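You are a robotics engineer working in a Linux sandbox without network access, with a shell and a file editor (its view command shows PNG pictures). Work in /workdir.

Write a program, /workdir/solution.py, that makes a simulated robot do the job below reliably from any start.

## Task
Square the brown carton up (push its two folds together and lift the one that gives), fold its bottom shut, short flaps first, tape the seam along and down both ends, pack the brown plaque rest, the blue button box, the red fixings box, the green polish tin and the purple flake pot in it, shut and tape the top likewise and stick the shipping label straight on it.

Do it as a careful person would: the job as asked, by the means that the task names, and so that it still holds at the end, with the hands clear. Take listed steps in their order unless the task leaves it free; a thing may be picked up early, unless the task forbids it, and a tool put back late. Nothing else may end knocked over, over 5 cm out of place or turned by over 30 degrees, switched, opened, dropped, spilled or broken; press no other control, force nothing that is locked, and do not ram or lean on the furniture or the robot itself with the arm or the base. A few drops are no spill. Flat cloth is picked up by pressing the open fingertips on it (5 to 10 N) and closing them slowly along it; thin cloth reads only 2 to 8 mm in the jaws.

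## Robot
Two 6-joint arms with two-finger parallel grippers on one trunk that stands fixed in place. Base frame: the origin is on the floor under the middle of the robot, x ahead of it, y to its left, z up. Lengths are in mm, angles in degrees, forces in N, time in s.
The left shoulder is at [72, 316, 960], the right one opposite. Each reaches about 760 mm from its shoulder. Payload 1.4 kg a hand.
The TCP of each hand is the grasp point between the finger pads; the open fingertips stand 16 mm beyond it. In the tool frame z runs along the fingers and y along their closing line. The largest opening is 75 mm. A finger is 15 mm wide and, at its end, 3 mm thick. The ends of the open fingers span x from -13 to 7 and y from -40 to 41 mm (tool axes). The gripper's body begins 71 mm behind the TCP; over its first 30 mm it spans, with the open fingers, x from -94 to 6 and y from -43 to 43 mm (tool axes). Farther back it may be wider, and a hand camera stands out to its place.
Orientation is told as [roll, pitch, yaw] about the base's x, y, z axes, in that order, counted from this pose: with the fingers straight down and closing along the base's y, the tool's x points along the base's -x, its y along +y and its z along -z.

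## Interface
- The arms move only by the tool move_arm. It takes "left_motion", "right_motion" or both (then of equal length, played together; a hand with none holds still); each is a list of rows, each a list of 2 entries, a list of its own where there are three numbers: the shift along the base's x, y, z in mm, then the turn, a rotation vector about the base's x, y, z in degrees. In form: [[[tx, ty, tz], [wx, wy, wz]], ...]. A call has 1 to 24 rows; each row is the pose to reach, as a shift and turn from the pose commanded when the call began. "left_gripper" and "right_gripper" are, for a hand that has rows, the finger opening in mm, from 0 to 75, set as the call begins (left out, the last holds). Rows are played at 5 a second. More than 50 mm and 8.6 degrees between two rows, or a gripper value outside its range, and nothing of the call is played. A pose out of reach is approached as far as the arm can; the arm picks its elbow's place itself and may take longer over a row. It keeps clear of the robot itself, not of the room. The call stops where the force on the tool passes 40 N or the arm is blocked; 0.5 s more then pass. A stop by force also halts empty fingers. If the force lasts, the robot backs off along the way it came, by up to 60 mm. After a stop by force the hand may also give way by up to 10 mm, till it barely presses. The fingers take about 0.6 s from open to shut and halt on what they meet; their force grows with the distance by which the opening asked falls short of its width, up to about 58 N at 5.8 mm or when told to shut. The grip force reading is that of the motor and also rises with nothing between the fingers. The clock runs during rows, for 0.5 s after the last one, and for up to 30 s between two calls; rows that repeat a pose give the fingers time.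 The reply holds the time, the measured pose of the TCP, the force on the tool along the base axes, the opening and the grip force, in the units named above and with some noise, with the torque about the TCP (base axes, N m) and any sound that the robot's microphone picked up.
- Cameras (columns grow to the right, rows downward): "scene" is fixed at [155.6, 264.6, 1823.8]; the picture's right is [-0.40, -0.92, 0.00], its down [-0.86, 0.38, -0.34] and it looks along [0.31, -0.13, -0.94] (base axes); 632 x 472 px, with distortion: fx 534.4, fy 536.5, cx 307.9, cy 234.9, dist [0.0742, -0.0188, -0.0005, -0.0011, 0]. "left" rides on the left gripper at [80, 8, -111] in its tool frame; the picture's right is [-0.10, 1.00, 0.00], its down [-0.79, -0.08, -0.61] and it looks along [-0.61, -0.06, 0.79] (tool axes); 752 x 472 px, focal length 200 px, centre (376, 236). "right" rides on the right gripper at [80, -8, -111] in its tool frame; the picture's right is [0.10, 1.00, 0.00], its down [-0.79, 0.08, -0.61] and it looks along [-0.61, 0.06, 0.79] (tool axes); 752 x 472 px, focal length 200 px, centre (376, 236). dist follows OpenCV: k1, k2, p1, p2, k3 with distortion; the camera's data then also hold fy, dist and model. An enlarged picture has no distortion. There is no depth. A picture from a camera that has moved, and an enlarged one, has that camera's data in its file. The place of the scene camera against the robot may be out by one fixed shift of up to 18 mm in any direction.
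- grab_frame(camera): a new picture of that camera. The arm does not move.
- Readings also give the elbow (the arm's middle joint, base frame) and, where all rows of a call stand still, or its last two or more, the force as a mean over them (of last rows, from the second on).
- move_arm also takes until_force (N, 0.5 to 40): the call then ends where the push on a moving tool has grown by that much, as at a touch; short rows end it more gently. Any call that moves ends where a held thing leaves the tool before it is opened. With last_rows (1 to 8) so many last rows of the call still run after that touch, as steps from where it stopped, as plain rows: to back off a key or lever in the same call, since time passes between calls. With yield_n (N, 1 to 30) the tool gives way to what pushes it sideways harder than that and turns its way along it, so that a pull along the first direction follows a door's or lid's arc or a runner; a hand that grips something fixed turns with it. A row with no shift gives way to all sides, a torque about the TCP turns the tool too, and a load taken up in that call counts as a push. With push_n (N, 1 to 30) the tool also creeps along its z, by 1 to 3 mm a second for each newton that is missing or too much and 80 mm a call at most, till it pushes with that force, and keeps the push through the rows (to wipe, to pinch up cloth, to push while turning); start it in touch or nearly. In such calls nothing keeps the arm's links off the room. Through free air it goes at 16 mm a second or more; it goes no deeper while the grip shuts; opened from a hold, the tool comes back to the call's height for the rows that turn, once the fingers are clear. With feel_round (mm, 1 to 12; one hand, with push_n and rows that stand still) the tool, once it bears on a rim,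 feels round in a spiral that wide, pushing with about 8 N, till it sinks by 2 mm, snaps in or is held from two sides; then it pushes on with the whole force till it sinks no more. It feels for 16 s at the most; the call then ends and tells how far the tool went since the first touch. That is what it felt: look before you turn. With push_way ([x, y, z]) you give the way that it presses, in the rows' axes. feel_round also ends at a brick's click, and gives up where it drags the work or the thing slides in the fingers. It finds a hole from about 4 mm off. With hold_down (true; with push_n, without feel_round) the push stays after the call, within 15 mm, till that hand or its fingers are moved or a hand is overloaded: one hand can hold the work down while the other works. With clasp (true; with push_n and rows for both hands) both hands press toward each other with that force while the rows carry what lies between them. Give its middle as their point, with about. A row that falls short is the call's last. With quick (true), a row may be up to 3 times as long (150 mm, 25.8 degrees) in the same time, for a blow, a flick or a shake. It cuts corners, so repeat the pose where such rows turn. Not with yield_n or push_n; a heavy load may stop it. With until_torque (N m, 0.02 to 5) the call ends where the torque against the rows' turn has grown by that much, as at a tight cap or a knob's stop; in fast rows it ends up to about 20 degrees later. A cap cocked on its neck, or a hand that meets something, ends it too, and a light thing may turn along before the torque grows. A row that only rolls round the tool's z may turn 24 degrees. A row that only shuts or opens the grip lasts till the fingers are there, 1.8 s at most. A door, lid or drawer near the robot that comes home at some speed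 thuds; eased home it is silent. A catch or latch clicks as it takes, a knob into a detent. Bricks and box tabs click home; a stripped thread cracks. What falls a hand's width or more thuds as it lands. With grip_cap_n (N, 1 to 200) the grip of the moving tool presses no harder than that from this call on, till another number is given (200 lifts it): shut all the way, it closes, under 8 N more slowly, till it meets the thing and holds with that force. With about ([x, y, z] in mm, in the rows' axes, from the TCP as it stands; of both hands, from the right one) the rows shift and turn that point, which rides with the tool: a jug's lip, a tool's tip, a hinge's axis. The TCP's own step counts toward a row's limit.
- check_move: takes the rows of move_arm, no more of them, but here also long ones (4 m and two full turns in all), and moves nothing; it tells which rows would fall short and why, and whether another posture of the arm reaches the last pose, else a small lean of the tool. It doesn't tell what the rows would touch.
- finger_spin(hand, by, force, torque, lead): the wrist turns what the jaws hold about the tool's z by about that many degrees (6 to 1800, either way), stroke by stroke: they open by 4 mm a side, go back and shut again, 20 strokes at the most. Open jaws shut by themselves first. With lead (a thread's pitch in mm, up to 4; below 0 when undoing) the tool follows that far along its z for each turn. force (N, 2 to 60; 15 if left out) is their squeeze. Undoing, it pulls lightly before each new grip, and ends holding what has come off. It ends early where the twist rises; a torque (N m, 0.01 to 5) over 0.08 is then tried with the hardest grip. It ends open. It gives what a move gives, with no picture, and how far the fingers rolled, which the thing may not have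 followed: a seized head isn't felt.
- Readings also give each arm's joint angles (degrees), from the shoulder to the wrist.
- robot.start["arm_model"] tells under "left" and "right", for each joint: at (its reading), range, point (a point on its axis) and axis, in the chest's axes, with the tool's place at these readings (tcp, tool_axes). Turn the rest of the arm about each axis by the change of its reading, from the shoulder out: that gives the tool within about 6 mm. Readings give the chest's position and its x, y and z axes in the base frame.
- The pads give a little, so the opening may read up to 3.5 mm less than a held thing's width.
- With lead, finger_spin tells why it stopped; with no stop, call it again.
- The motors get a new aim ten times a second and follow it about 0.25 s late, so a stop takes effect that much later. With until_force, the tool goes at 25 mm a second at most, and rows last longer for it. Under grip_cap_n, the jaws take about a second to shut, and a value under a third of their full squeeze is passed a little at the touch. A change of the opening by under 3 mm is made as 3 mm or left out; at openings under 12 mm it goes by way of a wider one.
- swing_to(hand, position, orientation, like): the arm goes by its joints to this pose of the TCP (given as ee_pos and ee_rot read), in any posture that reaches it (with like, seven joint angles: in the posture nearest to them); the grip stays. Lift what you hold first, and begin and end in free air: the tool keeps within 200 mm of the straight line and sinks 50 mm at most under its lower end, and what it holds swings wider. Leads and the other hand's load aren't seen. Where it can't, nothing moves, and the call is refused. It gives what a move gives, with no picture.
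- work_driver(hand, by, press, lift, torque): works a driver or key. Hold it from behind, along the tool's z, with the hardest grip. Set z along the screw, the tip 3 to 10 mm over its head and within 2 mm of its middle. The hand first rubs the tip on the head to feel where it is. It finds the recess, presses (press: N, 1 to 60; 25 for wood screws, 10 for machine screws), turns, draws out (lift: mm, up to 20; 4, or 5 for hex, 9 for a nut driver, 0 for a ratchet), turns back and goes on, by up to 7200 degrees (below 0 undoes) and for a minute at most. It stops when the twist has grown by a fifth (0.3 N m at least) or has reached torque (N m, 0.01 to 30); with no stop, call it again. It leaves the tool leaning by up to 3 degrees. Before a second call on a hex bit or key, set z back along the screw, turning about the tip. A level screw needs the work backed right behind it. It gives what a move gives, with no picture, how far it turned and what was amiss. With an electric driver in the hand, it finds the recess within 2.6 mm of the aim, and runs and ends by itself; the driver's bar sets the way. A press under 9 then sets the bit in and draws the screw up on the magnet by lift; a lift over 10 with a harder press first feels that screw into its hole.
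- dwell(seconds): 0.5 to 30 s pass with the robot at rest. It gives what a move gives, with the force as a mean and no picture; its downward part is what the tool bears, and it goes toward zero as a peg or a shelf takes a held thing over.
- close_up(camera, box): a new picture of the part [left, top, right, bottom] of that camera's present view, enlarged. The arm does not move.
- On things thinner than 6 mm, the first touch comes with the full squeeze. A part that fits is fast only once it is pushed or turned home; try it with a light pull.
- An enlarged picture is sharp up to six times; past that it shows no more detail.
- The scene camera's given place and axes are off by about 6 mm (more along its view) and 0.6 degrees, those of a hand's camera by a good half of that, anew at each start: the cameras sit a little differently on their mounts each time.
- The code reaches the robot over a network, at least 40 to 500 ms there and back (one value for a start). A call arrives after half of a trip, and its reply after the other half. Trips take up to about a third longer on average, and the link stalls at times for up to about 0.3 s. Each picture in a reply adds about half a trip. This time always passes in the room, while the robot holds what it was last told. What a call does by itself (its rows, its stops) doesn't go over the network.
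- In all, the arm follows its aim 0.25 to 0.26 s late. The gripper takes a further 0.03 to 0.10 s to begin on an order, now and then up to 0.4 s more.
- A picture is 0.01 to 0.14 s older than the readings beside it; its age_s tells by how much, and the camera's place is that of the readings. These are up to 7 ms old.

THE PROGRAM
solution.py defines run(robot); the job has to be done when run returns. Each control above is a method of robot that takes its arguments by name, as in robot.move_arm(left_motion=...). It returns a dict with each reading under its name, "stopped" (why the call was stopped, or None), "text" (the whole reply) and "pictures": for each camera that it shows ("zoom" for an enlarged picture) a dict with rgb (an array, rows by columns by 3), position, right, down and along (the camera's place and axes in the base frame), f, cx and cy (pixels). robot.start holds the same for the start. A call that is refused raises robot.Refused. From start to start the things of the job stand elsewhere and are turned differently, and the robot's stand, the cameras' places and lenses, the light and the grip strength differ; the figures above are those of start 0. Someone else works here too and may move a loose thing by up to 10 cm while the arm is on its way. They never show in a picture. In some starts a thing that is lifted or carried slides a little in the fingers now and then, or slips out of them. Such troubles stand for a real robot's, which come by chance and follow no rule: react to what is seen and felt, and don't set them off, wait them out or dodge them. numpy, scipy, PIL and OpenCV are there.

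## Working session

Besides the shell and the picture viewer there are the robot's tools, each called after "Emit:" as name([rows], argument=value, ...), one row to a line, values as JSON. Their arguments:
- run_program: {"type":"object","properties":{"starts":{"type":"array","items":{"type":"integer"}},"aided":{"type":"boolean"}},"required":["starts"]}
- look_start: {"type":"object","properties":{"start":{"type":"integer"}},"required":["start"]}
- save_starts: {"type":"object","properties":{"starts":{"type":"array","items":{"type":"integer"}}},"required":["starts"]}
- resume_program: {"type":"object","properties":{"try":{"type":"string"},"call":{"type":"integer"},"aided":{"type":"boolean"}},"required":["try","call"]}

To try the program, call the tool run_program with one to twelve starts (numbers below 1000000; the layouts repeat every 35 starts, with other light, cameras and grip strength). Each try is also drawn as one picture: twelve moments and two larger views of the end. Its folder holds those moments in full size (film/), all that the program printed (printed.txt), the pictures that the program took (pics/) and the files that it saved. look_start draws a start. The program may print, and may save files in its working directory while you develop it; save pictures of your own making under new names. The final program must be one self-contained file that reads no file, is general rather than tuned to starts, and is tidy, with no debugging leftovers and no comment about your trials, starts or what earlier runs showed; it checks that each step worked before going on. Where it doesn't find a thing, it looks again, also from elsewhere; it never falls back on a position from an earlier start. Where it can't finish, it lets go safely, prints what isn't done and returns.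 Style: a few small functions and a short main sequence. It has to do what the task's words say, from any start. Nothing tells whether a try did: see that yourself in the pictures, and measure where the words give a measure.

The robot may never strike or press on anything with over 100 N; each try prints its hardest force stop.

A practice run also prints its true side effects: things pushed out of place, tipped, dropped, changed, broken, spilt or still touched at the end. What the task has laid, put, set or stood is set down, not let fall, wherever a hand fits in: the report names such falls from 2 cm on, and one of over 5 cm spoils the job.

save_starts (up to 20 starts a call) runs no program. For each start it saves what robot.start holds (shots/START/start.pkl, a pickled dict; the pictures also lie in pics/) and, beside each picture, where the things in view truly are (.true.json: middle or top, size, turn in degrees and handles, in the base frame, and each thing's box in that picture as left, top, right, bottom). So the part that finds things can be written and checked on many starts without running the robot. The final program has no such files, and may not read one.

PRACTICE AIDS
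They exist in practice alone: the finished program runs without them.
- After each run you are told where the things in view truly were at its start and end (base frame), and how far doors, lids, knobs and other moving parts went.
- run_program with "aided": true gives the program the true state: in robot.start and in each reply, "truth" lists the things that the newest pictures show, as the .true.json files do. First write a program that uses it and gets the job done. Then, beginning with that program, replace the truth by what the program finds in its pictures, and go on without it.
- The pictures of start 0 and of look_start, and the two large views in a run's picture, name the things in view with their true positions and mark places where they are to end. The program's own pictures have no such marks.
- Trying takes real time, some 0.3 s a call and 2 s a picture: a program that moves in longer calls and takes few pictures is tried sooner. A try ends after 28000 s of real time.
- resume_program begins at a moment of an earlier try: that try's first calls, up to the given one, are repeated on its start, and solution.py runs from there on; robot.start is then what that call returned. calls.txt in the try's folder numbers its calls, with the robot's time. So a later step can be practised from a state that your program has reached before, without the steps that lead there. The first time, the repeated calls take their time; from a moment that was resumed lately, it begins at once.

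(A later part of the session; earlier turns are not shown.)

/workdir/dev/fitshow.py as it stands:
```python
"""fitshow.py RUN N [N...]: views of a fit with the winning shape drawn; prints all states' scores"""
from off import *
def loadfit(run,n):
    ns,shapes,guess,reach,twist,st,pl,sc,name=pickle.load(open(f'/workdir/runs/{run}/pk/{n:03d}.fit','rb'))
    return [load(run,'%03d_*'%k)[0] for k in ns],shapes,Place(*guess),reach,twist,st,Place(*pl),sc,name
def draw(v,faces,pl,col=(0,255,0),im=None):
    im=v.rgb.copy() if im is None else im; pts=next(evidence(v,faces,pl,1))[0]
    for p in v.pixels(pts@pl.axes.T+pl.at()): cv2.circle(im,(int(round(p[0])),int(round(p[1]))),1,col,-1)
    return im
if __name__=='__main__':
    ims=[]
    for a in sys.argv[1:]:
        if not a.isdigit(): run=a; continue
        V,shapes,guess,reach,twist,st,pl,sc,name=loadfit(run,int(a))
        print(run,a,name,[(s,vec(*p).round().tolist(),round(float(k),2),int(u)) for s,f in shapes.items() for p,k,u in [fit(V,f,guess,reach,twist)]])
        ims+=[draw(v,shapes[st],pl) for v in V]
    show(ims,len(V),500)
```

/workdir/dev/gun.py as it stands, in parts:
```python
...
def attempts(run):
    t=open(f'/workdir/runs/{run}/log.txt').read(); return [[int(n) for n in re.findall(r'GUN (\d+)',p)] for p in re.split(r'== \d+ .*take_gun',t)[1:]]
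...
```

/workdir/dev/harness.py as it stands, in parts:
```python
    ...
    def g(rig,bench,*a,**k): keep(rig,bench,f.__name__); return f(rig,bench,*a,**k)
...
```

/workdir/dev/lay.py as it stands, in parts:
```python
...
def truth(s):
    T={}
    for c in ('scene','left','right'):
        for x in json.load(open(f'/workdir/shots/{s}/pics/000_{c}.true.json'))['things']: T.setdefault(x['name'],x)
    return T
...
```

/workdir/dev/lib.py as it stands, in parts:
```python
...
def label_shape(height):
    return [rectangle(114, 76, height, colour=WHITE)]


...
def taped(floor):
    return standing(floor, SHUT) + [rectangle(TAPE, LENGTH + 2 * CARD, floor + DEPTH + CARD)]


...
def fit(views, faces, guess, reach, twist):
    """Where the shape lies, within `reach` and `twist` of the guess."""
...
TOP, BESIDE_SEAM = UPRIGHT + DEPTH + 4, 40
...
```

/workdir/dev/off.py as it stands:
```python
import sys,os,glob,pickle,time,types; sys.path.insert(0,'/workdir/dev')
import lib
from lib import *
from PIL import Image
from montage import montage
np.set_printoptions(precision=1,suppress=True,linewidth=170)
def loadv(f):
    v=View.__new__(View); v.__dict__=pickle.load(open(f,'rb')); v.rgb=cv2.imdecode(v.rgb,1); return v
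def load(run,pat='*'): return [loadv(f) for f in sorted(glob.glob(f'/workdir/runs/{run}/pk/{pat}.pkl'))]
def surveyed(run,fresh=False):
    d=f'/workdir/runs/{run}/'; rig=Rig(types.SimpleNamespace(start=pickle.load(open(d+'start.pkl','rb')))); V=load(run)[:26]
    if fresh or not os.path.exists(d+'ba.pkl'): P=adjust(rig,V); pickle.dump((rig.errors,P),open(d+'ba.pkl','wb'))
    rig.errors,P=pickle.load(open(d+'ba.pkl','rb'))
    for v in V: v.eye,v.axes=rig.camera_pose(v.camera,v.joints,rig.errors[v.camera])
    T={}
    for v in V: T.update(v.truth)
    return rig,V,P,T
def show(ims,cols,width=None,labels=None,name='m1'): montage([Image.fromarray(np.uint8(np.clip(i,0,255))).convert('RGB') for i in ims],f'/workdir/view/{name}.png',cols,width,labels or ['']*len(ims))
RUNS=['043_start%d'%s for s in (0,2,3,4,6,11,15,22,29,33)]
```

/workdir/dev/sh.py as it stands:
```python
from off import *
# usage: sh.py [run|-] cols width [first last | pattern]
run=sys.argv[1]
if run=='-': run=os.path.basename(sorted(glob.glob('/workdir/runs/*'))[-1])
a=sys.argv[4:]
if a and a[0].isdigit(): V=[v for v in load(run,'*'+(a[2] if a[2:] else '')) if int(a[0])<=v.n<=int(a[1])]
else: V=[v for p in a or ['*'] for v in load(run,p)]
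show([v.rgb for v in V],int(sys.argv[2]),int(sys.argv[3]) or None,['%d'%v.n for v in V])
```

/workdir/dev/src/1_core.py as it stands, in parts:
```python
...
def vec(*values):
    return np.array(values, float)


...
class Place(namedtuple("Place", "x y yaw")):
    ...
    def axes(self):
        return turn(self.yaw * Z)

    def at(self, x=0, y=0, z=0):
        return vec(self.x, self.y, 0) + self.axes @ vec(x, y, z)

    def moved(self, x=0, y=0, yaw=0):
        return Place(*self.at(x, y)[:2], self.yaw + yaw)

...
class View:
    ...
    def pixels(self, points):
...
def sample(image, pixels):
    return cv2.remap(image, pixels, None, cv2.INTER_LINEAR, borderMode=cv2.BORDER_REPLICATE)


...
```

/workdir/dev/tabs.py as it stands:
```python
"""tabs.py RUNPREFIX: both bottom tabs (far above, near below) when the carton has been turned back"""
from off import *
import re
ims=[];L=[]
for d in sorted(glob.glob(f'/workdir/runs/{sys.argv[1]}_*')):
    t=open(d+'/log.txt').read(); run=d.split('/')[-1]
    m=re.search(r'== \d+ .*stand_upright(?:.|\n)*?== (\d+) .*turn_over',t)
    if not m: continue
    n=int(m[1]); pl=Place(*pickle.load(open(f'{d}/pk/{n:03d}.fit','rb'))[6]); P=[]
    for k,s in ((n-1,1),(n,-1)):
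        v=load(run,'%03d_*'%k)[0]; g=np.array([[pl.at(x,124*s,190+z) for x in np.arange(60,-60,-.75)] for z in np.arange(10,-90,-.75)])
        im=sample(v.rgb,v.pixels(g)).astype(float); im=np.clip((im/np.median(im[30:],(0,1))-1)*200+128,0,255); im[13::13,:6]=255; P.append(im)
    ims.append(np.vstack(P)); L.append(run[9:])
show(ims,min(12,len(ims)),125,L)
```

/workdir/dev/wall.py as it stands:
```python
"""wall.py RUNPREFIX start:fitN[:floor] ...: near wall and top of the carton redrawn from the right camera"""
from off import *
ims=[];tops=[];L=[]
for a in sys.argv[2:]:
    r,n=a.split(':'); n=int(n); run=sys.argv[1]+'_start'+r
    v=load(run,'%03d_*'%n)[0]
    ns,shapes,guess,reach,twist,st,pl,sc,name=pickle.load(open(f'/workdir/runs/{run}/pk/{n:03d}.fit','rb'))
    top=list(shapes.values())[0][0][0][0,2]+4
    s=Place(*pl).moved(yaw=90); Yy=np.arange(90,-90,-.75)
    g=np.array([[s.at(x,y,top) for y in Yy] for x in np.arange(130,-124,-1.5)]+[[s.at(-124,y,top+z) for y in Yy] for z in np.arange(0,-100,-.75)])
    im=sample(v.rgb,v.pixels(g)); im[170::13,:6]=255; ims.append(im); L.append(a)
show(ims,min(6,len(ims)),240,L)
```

```bash
cd /workdir/dev; python - <<'E'
from gun import *
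ims=[];L=[]
for s,a,J in (('0',0,(0,)),('2',0,(0,1,2)),('3',1,(0,1,2)),('11',0,(0,)),('13',4,(0,)),('3',2,(0,1,2))):
    N=attempts('070_start'+s)[a]
    for j in J:
        v=load('070_start'+s,'%03d_*'%N[j])[0]; ims.append(v.rgb[:400,200:580]); L.append(f'{s}:{N[j]}'); g=v.truth.get('red tape gun'); print(L[-1],g and (g['centre'],g['yaw'],g['tilt']),v.opening)
show(ims,6,250,L)
E
for s in 2:122 11:136; do echo "# $s"; awk -v n=${s#*:} '($1=="."||$1=="SEE"||$1=="NOTE") && $2>n && $2<n+15' ../runs/070_start${s%:*}/log.txt | sed 's/^    . //; s/run_tape://' | cut -c1-150; done; grep -A1 "NOTE.*reach" ../runs/070_start11/log.txt | cut -c1-400 | head -3
```

```text
0:143 ([503.0, -249.0, 985.0], 2.0, 0) 21.8
2:129 ([348.0, -368.0, 931.0], -3.0, 33) 22.0
2:131 ([528.0, -170.0, 1109.0], 31.0, 112) 22.0
2:133 ([548.0, 31.0, 1127.0], 61.0, 119) 22.0
3:351 ([354.0, -360.0, 926.0], 0.0, 31) 21.7
3:353 ([547.0, -162.0, 1023.0], 32.0, 111) 21.7
3:355 ([563.0, 42.0, 1039.0], 62.0, 116) 21.7
11:143 ([582.0, -342.0, 784.0], 14.0, 0) 0.0
13:534 None 0.0
3:415 None 55.3
3:419 None 55.3
3:423 ([466.0, -248.0, 769.0], 7.0, 0) 55.3
# 2:122
123 t276 take_gun:1044 r [ 295 -377  214] e[-2  2  0] F[ 0 -1  1] w55
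SEE 125 t276 tape gun lying [ 352.3 -367.9   -3.2] off [-1.1 -0.6  3. ] s1.14 cpu2
126 t280 take_gun:1047 r [ 295 -383   45] e[-2  0  1] F[0 1 2] w55
127 t282 take_gun:1048 r [ 295 -383   44] e[-2  0  0] F[-3  2  5] w22
128 t285 take_gun:1049 r [ 302 -384  245] e[ 6 -2  1] F[ 1 -1 -5] w22
130 t288 1067 r [ 584 -246  230] e[  0 -14  -5] F[-4  1 -5] w22
132 t290 1068 r [599 -21 235] e[ 0 -3  5] F[-6  0 -6] w22
134 t293 1069 l [439 -56 182] e[  2  -2 -10] F[ 2  2 16] w0 r [595 -23 137] e[-1 -5  4] F[-6  0 -6] w22
136 t296 1070 l [444 -51 184] e[ 7  3 -8] F[-6 -1 14] w0 r [540 -27 164] e[-39  -5 -16] F[ 8  0 -2] w22
# 11:136
137 t302 take_gun:1044 r [ 543 -310  215] e[1 1 1] F[-6  0 -2] w55
SEE 139 t302 tape gun lying [ 597.5 -294.8    2.6] off [ 1.7 -2.3  1.4] s1.50 cpu2
140 t306 take_gun:1047 r [ 543 -315   47] e[-1  0  3] F[0 0 2] w55
141 t308 take_gun:1048 r [ 542 -315   45] e[-1  1  1] F[4 0 3] w22
  NOTE 142 ['stopped in row 8 (right hand): the held thing left the tool; the commanded pose is now the measured one']
142 t311 take_gun:1049 r [ 551 -315  226] e[  8   0 -18] F[-4 -1 -2] w0
144 t312 draw_back:394 l [461 -32 267] e[ 12 -18  40] F[ 1  0 -2] w0
146 t313 draw_back:394 r [ 542 -315  257] e[ 2  1 -1] F[2 0 0] w0
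  NOTE 148 ['left hand out of reach, approached as far as the arm can: row 10 (row 10: joint 4 at its end (1 is at the shoulder); short by 32.0 mm and
148 t316 stand_back:566 l [382 215 388] e[ 52 -55  18] F[2 0 2] w0 r [ 351 -281  366] e[ 21 -11  -4] F[1 0 2] w0
150 t317 draw_back:394 l [365 253 417] e[-3  3 -4] F[1 1 1] w0
  NOTE 148 ['left hand out of reach, approached as far as the arm can: row 10 (row 10: joint 4 at its end (1 is at the shoulder); short by 32.0 mm and 7.0 degrees)']
    . 148 t316 stand_back:566 l [382 215 388] e[ 52 -55  18] F[2 0 2] w0 r [ 351 -281  366] e[ 21 -11  -4] F[1 0 2] w0
```

View /workdir/view/m1.png

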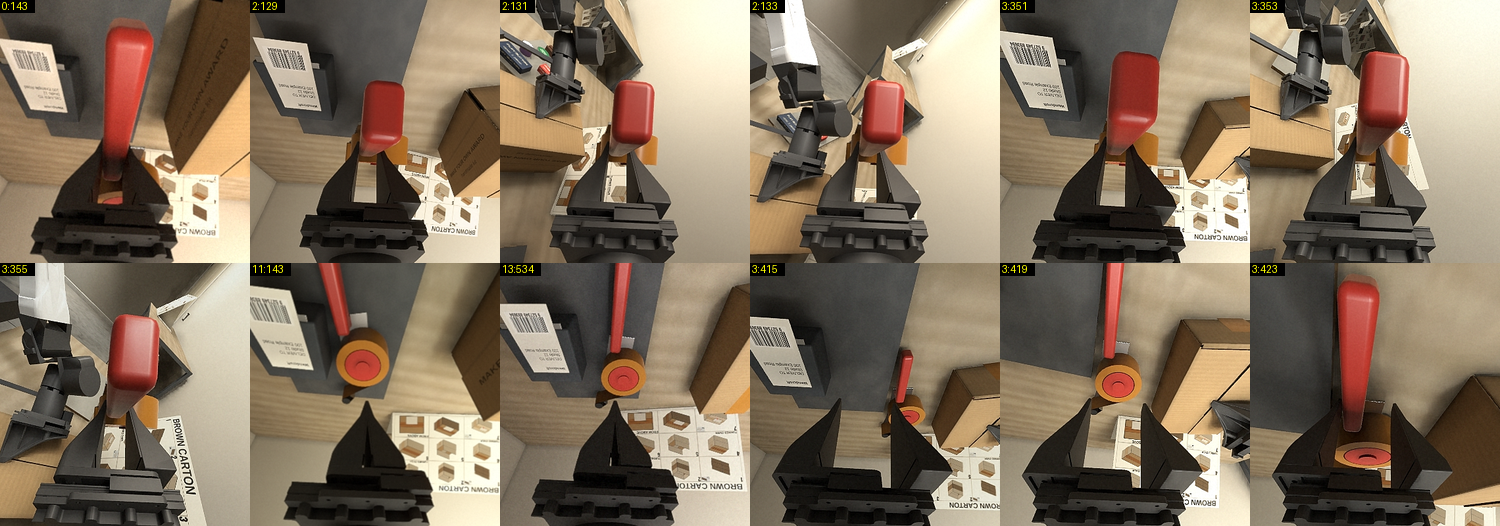

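```bash
cd /workdir/dev
grep -B1 "sprung" ../runs/070_start{7,19}/log.txt | grep SEE | cut -d- -f2- | cut -c1-130 | sed -n '1p;4p'; cat > t.py <<'E'
from gun import *
from fitshow import loadfit
def handle(v):
    rgb=np.float32(v.rgb[:215,250:500]); _,lab,st,_=cv2.connectedComponentsWithStats(np.uint8(rgb[...,0]-rgb[...,1]>.4*rgb[...,0]+1.0*(rgb[...,1]-rgb[...,2])))
    m=np.uint8(lab==1+st[1:,4].argmax()); return cv2.fillConvexPoly(m,cv2.convexHull(cv2.findNonZero(m)),1)>0
out=''
for s in '0 1 2 3 5 7 10 13 14 19 33'.split():
    run='070_start'+s
    for N in attempts(run)[:2]:
        M=[handle(load(run,'%03d_*'%n)[0]) for n in N[:4]]
        out+=' | %s '%s+' '.join('%.2f'%((M[1]^m).sum()/M[1].sum()) for m in (M[0],M[2],M[3]))
print(out)
M=[handle(load('070_start3','%03d_*'%n)[0]) for n in (423,426,428,430,123,351)]; print([round((M[0]^m).sum()/M[0].sum(),2) for m in M[1:4]],(M[4]^M[5]).sum()/M[4].sum())
# colour check
import subprocess
for l in subprocess.getoutput('/workdir/T 070').split('\n'):
    if '|' not in l: continue
    s,n=l.split()[0],int(l.split('|')[1].split()[0]); V,shapes,_,_,_,st,pl,*_=loadfit('070_start'+s,n); view=V[2]; seam=pl.moved(yaw=90); top=shapes[0][0][0][0,2]+4
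    middles=[seam.at(x,0,top) for x in range(-110,111,10)]+[seam.at(-123.5,0,top-z) for z in (14,24,34)]
    points=np.array(middles)[:,None]+np.r_[-12:-3,4:13,-60:-51,52:61][:,None]*seam.axes[:,1]
    rgb=sample(view.rgb,view.pixels(points))+1.; w=np.log(rgb[...,0]/rgb[...,2]).reshape(len(points),4,9).mean(2); d=w[:,:2].min(1)-w[:,2:].mean(1)
    print('%s:%d %.2f %.2f'%(s,n,d[:-3].min(),d[-3:].min()),end=' | ')
E
OMP_NUM_THREADS=1 python t.py
```

```text
SEE 417 t831 carton 50 [449.5 -45.7 -78.8] off [ 1.7 -1.2 -0.8] s0.92 cpu1 true [438 -49 792] yaw -169 tilt 90 bb90 bt90 ft90 lt90
SEE 183 t408 carton 50 [443.3 -48.5 -80.4] off [-1.7  2.3  0. ] s0.64 cpu1 true [450 -33 876] yaw -166 tilt 90 bb90 bt3 fb90 ft-2 
 | 0 0.09 0.04 0.04 | 0 0.07 0.01 0.05 | 1 0.11 0.02 0.02 | 1 0.10 0.01 0.03 | 2 0.02 0.03 0.03 | 3 0.08 0.04 0.05 | 3 0.15 0.04 0.04 | 5 0.03 0.02 0.03 | 5 0.03 0.02 0.03 | 7 0.08 0.02 0.02 | 7 0.07 0.02 0.03 | 10 0.06 0.02 0.03 | 10 0.06 0.03 0.04 | 13 0.08 0.02 0.03 | 13 0.07 0.01 0.04 | 14 0.09 0.02 0.03 | 19 0.08 0.03 0.05 | 33 0.09 0.03 0.03 | 33 0.09 0.04 0.03
[np.float64(1.22), np.float64(1.27), np.float64(1.27)] 0.48988864142538974
0:180 0.45 0.11 | 0:401 0.58 0.19 | 1:173 0.42 0.24 | 1:404 0.57 0.23 | 1:457 0.54 0.22 | 1:510 0.58 0.23 | 3:160 0.48 0.30 | 3:376 -0.53 -0.00 | 3:463 -0.04 -0.01 | 3:529 -0.04 0.00 | 3:588 -0.05 -0.00 | 5:159 0.47 0.31 | 5:366 0.60 0.25 | 7:180 0.41 0.27 | 7:408 0.53 0.22 | 10:167 0.55 0.27 | 10:416 0.62 0.22 | 13:185 0.45 0.40 | 13:405 0.57 0.28 | 13:458 0.54 0.25 | 13:511 0.56 0.25 | 14:219 0.29 0.39 | 19:174 0.33 -0.00 | 33:193 0.45 0.22 | 33:438 0.57 0.14 | 33:491 0.57 0.15 | 33:551 0.58 0.14 | 33:604 0.58 0.14 | 
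```

```bash
cd /workdir/dev; for s in 5:372 10:422; do echo "# $s"; awk -v n=${s#*:} '($1=="."||$1=="SEE"||$1=="NOTE") && $2>n && $2<n+27' ../runs/070_start${s%:*}/log.txt | grep -v 'stick_label\|stand_back' | sed 's/^    . //; s/run_tape://' | cut -c1-150; done; grep -h "SEE.* label" ../runs/070_start{0,1}/log.txt; grep -h "SEE.*carton True" ../runs/070_start{0,1}/log.txt | grep "ft90" | cut -c1-80; OMP_NUM_THREADS=1 python fitshow.py 070_start5 397 070_start0 432 070_start1 541 070_start10 447 2>&1 | tail -4; python sh.py 070_start10 4 380 '424*' '425*' '449*' '450*'
```

```text
# 5:372
373 t834 take_label:1252 r [ 234 -491  199] e[-1  1 -1] F[ 0 -1  2] w24
SEE 375 t834 label lying [ 305.  -493.5   -0.9] off [ 0.  -1.1 -0.7] s1.51 cpu0 true [301.0, -495.0, 830.0] yaw -92.0 tilt 0
376 t837 take_label:1254 r [ 226 -491   96] e[-1  1  0] F[-2  1  1] w24
377 t839 take_label:1255 r [ 265 -490   98] e[1 3 2] F[-1  1 -1] w24
378 t841 take_label:1256 r [ 267 -490  102] e[3 2 6] F[-1  0  2] w0
379 t847 take_label:1257 r [ 250 -494  216] e[  5  -1 -14] F[ 2  0 -1] w0
380 t848 take_label:1257 r [ 244 -494  226] e[-1 -2 -4] F[ 1  0 -2] w0
SEE 382 t848 carton taped [444.4 -35.8 -77.7] off [-2.9  0.  -0.8] s1.32 cpu0 true [451 -43 792] yaw -169 tilt 90 bt90 rt90
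SEE 398 t884 carton False [446.  -35.8 -77.4] off [1.6 0.  0.3] s0.96 cpu1 true [451 -44 792] yaw -169 tilt 90 bt90 ft90 rt90 rw89
# 10:422
423 t883 take_label:1252 r [ 377 -357  199] e[-2  4 -1] F[ 1 -2  1] w24
SEE 425 t883 label lying [ 448.8 -363.1   -2.7] off [ 0.   0.  -0.7] s2.21 cpu0 true [445.0, -387.0, 830.0] yaw -95.0 tilt 0
426 t886 take_label:1254 r [ 368 -357   94] e[-3  2 -2] F[-1  0  2] w24
427 t888 take_label:1255 r [ 407 -360  100] e[0 1 4] F[-2  1  1] w24
428 t890 take_label:1256 r [ 407 -360   98] e[-1  1  2] F[-2  0  2] w0
429 t895 take_label:1257 r [ 394 -362  222] e[ 5 -2 -8] F[ 1  1 -2] w0
430 t896 take_label:1257 r [ 390 -363  232] e[ 2 -3  2] F[ 0  0 -2] w0
SEE 432 t896 carton taped [450.7 -24.6 -79.9] off [ 0.6 -0.6  0. ] s1.31 cpu0 yaw -173 tilt 90 fb90 ft90 lt90 rb89 rt90 rw89
SEE 447 t931 carton False [452.4 -24.6 -80.5] off [ 1.7  0.  -0.6] s1.10 cpu1 yaw -173 tilt 90 bt90 ft90 lt90 rb89 rt90 rw89
448 t937 take_label:1252 r [ 377 -357  200] e[-2  2  0] F[ 2 -1  1] w24
SEE 410 t868 label lying [ 472.7 -402.8    3.2] off [ 0.  -1.2  0. ] s2.86 cpu0 true [465.0, -407.0, 830.0] yaw -88.0 tilt 0
SEE 519 t1189 label lying [ 434.3 -533.2   -2.3] off [ 0.   2.3 -0.7] s2.37 cpu0 true [461.0, -527.0, 830.0] yaw -91.0 tilt 0
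SEE 432 t915 carton True [447.9 -48.4 -79.1] off [ 1.1 -2.3 -1.4] s1.98 cpu1 yaw
SEE 542 t1242 carton True [449.6 -39.3 -79.7] off [ 0.5  0.7 -0.2] s1.33 cpu1 tr
  File "/workdir/dev/fitshow.py", line 4, in loadfit
    ns,shapes,guess,reach,twist,st,pl,sc,name=pickle.load(open(f'/workdir/runs/{run}/pk/{n:03d}.fit','rb'))
                                                          ~~~~^^^^^^^^^^^^^^^^^^^^^^^^^^^^^^^^^^^^^^^^^^^^
FileNotFoundError: [Errno 2] No such file or directory: '/workdir/runs/070_start5/pk/397.fit'
```

View /workdir/view/m1.png

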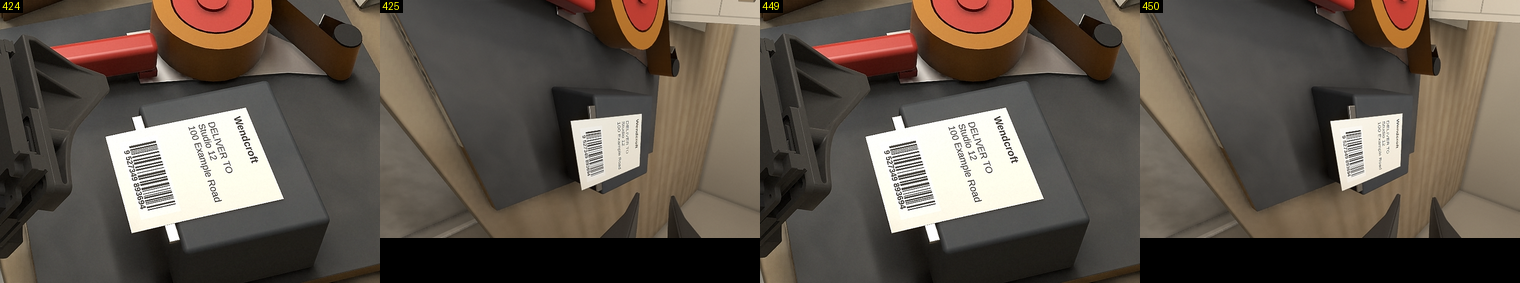

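```bash
cd /workdir/dev; cat > t.py <<'E'
from fitshow import *
for s,n in (('5',375),('10',425),('0',410),('1',519)):
    V,shapes,guess,reach,twist,st,pl,*_=loadfit('070_start'+s,n)
    for W in (V[1:],V):
        R={h:fit(W,label_shape(h),pl,20,5) for h in range(80,104,2)}; h=max(R,key=lambda h:R[h].support); print(s,len(W),h,vec(*R[h].place),[int(r.support) for r in R.values()])
for s,n in (('5',398),('10',447),('0',432),('1',542),('14',219)):
    V,shapes,guess,reach,twist,st,pl,*_=loadfit('070_start'+s,n); g=pl.moved(40,0,90); r=fit(V,label_shape(TOP if s!='14' else 190),g,25,15); print(s,vec(*r.place)-g,r.score.round(2),r.support.round())
for s,n,fl in (('7',417,2),('19',183,85)):
    V,shapes,guess,reach,twist,st,pl,*_=loadfit('070_start'+s,n); print(s,[(k,int(fit(V,f,guess,reach,twist).support)) for k,f in {**shapes,'t':taped(fl)}.items()])
E
OMP_NUM_THREADS=1 python t.py; awk '($1=="."||$1=="SEE"||$1=="NOTE"||$1=="==") && (($2>76 && $2<138)||$2>265)' ../runs/070_start14/log.txt | grep -B1 -A1 -E 'NOTE|==' | grep -v '^--' | sed 's/^    . //; s/ (the readings are from after the stop)//' | cut -c1-150 | head -50
```

```text
5 1 88 [ 306.6 -494.1   -0.9] [45, 56, 94, 99, 100, 100, 100, 99, 100, 100, 90, 73]
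5 2 90 [ 305.  -493.5   -0.9] [37, 43, 18, 72, 71, 90, 89, 77, 83, 82, 80, 57]
10 1 80 [ 452.6 -364.8   -2. ] [102, 102, 102, 102, 102, 102, 101, 101, 67, 63, 66, 16]
10 2 86 [ 450.  -360.8   -2. ] [134, 127, 198, 215, 214, 206, 151, 84, 62, 100, 159, 158]
0 1 84 [ 475.5 -403.9    2.5] [89, 101, 102, 102, 102, 102, 101, 102, 101, 87, 74, 52]
0 2 88 [ 473.3 -404.     3.2] [167, 214, 212, 214, 215, 214, 214, 211, 173, 123, 139, 121]
1 1 86 [ 437.2 -535.9   -1.7] [71, 100, 100, 100, 100, 100, 100, 100, 98, 98, 57, 54]
1 2 88 [ 435.4 -533.2   -1.7] [122, 144, 156, 169, 189, 187, 185, 185, 184, 143, 117, 47]
5 [-6.2 -2.3  0. ] 2.15 184.0
10 [ -3.3 -11.9   0. ] 0.69 3.0
0 [ 0.  -2.8  0. ] 2.48 322.0
1 [  5.2 -10.8  -1.8] 1.64 109.0
14 [ 19.4 -11.9   0.7] 0.66 -67.0
7 [(0, 455), (50, 590), (90, 549), ('t', 855)]
19 [(0, 426), (50, 653), (90, 602), ('t', 624)]
84 t159 overbend:870 l [300 122   4] e[-9  5  3] F[-4  7 11] w0 r [ 288 -248   60] e[-8 -4  0] F[-1 -4  1] w40
  NOTE 85 ['stopped in row 16 (right hand): the force on the tool passed its limit at 54 N; the commanded pose is now the measured one']
85 t163 overbend:873 l [320  79   6] e[-22  37 -24] F[-2  2  2] w0 r [ 328 -164  188] e[-13 -33  21] F[ 2 -6 18] w40
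94 t183 overbend:869 r [ 330 -365  369] e[ 0 -2 -1] F[-1  0 -1] w40
  NOTE 95 ['stopped in row 16 (left hand): the force on the tool passed its limit at 50 N; the commanded pose is now the measured one']
95 t187 overbend:870 l [312 131  17] e[-12  12  16] F[-1  0  3] w0 r [ 317 -256   72] e[ -6 -13  12] F[ 1  0 -2] w40
105 t213 overbend:870 l [310 134  10] e[-16   9   9] F[ 0 17 30] w0 r [ 307 -244   60] e[-12  -7   0] F[-1 -6  2] w40
  NOTE 106 ['stopped in row 15 (left hand): the force on the tool passed its limit at 41 N; the commanded pose is now the measured one']
106 t216 overbend:873 l [329  72  23] e[-33  30  -7] F[1 6 6] w0 r [ 360 -209  162] e[ -2 -78  -5] F[-1 -2  2] w40
SEE 125 t261 carton 90 [ 371.5 -100.8   -3.8] off [-2.3 -8.  -3.8] s0.74 cpu11 true [395 -95 828] yaw -95 tilt 0 rw90
== 125 t261 real 493 stand_bottom_up
== 125 t261 real 493 turn_over
126 t275 tip_forward:922 l [329 175 370] e[-1 -2  0] F[2 0 2] w52
SEE 137 t298 carton True [413.8 -54.8   0.3] off [-1.2  0.   0.3] s0.71 cpu2 true [436 -49 876] yaw -89 tilt 90 lt1 rw89
== 137 t298 real 523 shut_bottom
== 137 t298 real 523 bring
266 t576 slide:942 l [418  78 152] e[ 3 -3  0] F[ 0  0 -1] w0 r [ 416 -265  151] e[ 1  2 -1] F[ 0  0 -1] w0
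SEE 277 t593 carton -40 [420.6 -90.6   2.2] off [1.7 0.6 0. ] s0.61 cpu2 true [446 -86 792] yaw -87 tilt 90 bt1 lt-37 rt-39 rw88
== 277 t593 real 849 take_item
278 t599 take_item:1184 l [337 303 231] e[ 1 -2  1] F[-2  0 -1] w66
SEE 293 t626 carton -40 [421.2 -90.    2.4] off [0.6 0.6 0.2] s0.70 cpu1 true [446 -86 792] yaw -87 tilt 90 bt1 lt-37 rt-39 rw88
== 293 t626 real 874 take_item
294 t631 take_item:1184 l [354 155 230] e[ 1 -2  0] F[-3  2 -2] w66
SEE 344 t716 brown plaque rest lying [ 207.1  -92.3 -101.8] off [-91.8 -54.1 -13.2] s1.01 cpu1 true [448.0, 152.0, 767.0] yaw -175.0 tilt 0
== 344 t716 real 966 failed
345 t719 draw_back:394 l [265   7 277] e[ 1 -4 -3] F[-1  1 -2] w66
347 t723 stand_back:566 l [326 271 368] e[-4  1 -2] F[1 0 1] w66 r [ 327 -268  371] e[-3  2  1] F[-1  0 -1] w0
== 347 t723 real 969 end
```

```bash
cd /workdir/dev; for s in 33 0 1 2 3 5 7 10 11 13 14 19; do echo -n "$s "; grep -m2 prise ../runs/070_start$s/log.txt | tail -1 | sed -E 's/.* l \[.* (-?[0-9]+)\] e.* r \[.* (-?[0-9]+)\] e.*/felt \1 \2/' | tr '\n' ' '; grep overbend ../runs/070_start$s/log.txt | sed -n '2,3p' | sed -E 's/.*overbend:[0-9]+//; s/ w[0-9]+//g; s/ +/ /g' | tr '\n' '|'; echo; done; grep SEE ../runs/070_start14/log.txt | sed -n '1,8p' | cut -c1-120; awk '$1=="SEE" && $2>277 && $2<320' ../runs/070_start14/log.txt | cut -c1-150; python sh.py 070_start14 3 400 '080*' '081*' '082*' '295*' '296*' '292*'
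```

```text
33 felt -1 -1  l [432 304 4] e[-3 1 3] F[0 0 2] r [430 -61 62] e[-5 -3 2] F[-1 0 1]| l [415 194 27] e[ 0 0 -3] F[-2 0 0] r [410 35 160] e[-5 14 -6] F[0 0 8]|
0 felt 0 -1  l [428 262 3] e[-3 0 2] F[0 0 2] r [ 414 -101 62] e[-6 -2 3] F[0 0 0]| l [415 177 25] e[ 0 1 -5] F[-3 1 -1] r [411 19 164] e[-4 16 -3] F[ 0 1 10]|
1 felt -2 -2  l [427 154 4] e[-3 1 3] F[-1 0 1] r [ 428 -210 63] e[-4 -1 4] F[0 0 0]| l [414 126 26] e[-1 1 -4] F[-2 1 0] r [409 -37 160] e[-6 10 -7] F[-1 1 7]|
2 felt -2 -2  l [404 166 2] e[-1 1 1] F[0 1 2] r [ 376 -197 61] e[-3 -1 1] F[0 0 1]| l [414 136 25] e[-1 1 -5] F[-4 0 0] r [413 -22 165] e[-2 15 -2] F[ 0 2 11]|
3 felt -2 -3  l [427 163 1] e[-4 1 0] F[-1 0 1] r [ 414 -202 64] e[-5 -3 5] F[-2 0 1]| l [413 115 27] e[-2 1 -3] F[-1 0 -1] r [412 -43 164] e[-3 16 -3] F[-1 2 10]|
5 felt -2 -2  l [401 209 2] e[-3 0 1] F[-1 0 1] r [ 390 -155 62] e[-5 -3 2] F[-1 0 1]| l [412 134 29] e[-3 -1 -1] F[ 1 1 -1] r [411 -28 156] e[ -4 10 -10] F[-1 -1 6]|
7 felt -1 -2  l [378 259 4] e[-3 0 3] F[0 0 2] r [ 355 -104 61] e[-8 -1 2] F[0 0 2]| l [411 178 27] e[ 0 -1 -3] F[-2 0 0] r [408 21 164] e[-2 14 -3] F[-1 2 11]|
10 felt -3 -3  l [423 301 4] e[-2 2 3] F[-1 -1 2] r [402 -63 64] e[-6 -1 4] F[0 0 1]| l [415 212 24] e[ 0 4 -6] F[-2 2 -1] r [413 52 164] e[-2 17 -3] F[ 0 3 13]|
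11 felt -2 -2  l [510 203 4] e[-1 2 3] F[0 0 2] r [ 501 -162 63] e[-3 -1 4] F[0 0 1]| l [494 132 29] e[-2 -3 -1] F[-1 2 0] r [489 -25 156] e[ -7 13 -11] F[-4 -2 7]|
13 felt 0 -2  l [342 165 3] e[-6 3 2] F[-1 4 5] r [ 319 -205 58] e[-11 -6 -1] F[-1 -5 2]| l [367 126 2] e[-11 42 -28] F[1 5 4] r [ 359 -119 188] e[-19 -30 21] F[ 2 -4 15]|
14 felt 0 -3  l [300 122 4] e[-9 5 3] F[-4 7 11] r [ 288 -248 60] e[-8 -4 0] F[-1 -4 1]| l [320 79 6] e[-22 37 -24] F[-2 2 2] r [ 328 -164 188] e[-13 -33 21] F[ 2 -6 18]|
19 felt -4 -5  l [505 131 3] e[-2 4 2] F[0 0 2] r [ 506 -235 60] e[-7 0 1] F[4 0 0]| l [469 48 28] e[-1 0 -2] F[ 1 2 -1] r [ 461 -116 158] e[-9 8 -9] F[-3 1 8]|
SEE 44 t76 carton 2 [348.5 -28.8   0.3] off [-5.1 -2.9  1.2] s0.94 cpu2 true [ 377 -110  747] yaw -90 tilt 0 rw2
SEE 51 t90 carton 2 [317.7 -15.3  -2.6] off [27.7 -8.4 -2.6] s0.92 cpu1 true [340 -93 747] yaw -93 tilt 0 rw2
SEE 58 t103 carton 2 [309.2  -7.9  -1.7] off [19.2 -1.1 -1.7] s1.12 cpu1 true [331 -89 747] yaw -92 tilt 0 rw2
SEE 65 t115 carton 2 [304.6  -9.1  -0.8] off [14.6 -2.3 -0.8] s1.11 cpu1 true [327 -90 747] yaw -91 tilt 0 rw2
SEE 72 t128 carton 2 [304.1  -7.9  -1. ] off [14.1 -1.1 -1. ] s1.12 cpu1 true [327 -90 747] yaw -91 tilt 0 rw2
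SEE 82 t148 carton 18 [304.1  -4.6  -1.9] off [ 0.   3.3 -1. ] s0.76 cpu4 true [324 -82 768] yaw -92 tilt 0 rw17
SEE 93 t171 carton 18 [323.8  -3.2  -0.3] off [-17.5  89.6  -0.3] s0.55 cpu9 true [346 -80 771] yaw -91 tilt 0 rw19
SEE 103 t195 carton 18 [323.9   2.9  -1.2] off [-39.4  95.8  -1.2] s0.58 cpu11 true [346 -79 771] yaw -91 tilt 0 rw18
SEE 280 t599 red fixings box lying [397.6 314.1  -8.3] off [1.7 8.  1.2] s1.04 cpu1 true [419.0, 318.0, 770.0] yaw 172.0 tilt 0
SEE 293 t626 carton -40 [421.2 -90.    2.4] off [0.6 0.6 0.2] s0.70 cpu1 true [446 -86 792] yaw -87 tilt 90 bt1 lt-37 rt-39 rw88
SEE 296 t631 brown plaque rest lying [396.8  29.5  17.5] off [ -10.2 -100.9   26.8] s0.75 cpu1 true [448.0, 152.0, 767.0] yaw -175.0 tilt 0
SEE 299 t633 brown plaque rest lying [349.7 -32.7 -87.5] off [ -57.4 -163.1  -78.2] s1.12 cpu2 true [448.0, 152.0, 767.0] yaw -175.0 tilt 0
SEE 302 t637 brown plaque rest lying [354.9 -32.1 -87.5] off [5.1 0.6 0. ] s1.10 cpu1 true [448.0, 152.0, 767.0] yaw -175.0 tilt 0
SEE 308 t652 brown plaque rest lying [283.5 -68.2 -74.3] off [-29.3 -78.9  13.2] s0.91 cpu1 true [448.0, 152.0, 767.0] yaw -175.0 tilt 0
SEE 311 t654 brown plaque rest lying [ 296.  -103.6  -74.3] off [ 12.5 -35.4   0. ] s1.10 cpu1 true [448.0, 152.0, 767.0] yaw -175.0 tilt 0
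SEE 314 t657 brown plaque rest lying [ 295.4 -109.8  -74.3] off [-0.6 -6.2  0. ] s0.97 cpu1 true [448.0, 152.0, 767.0] yaw -175.0 tilt 0
```

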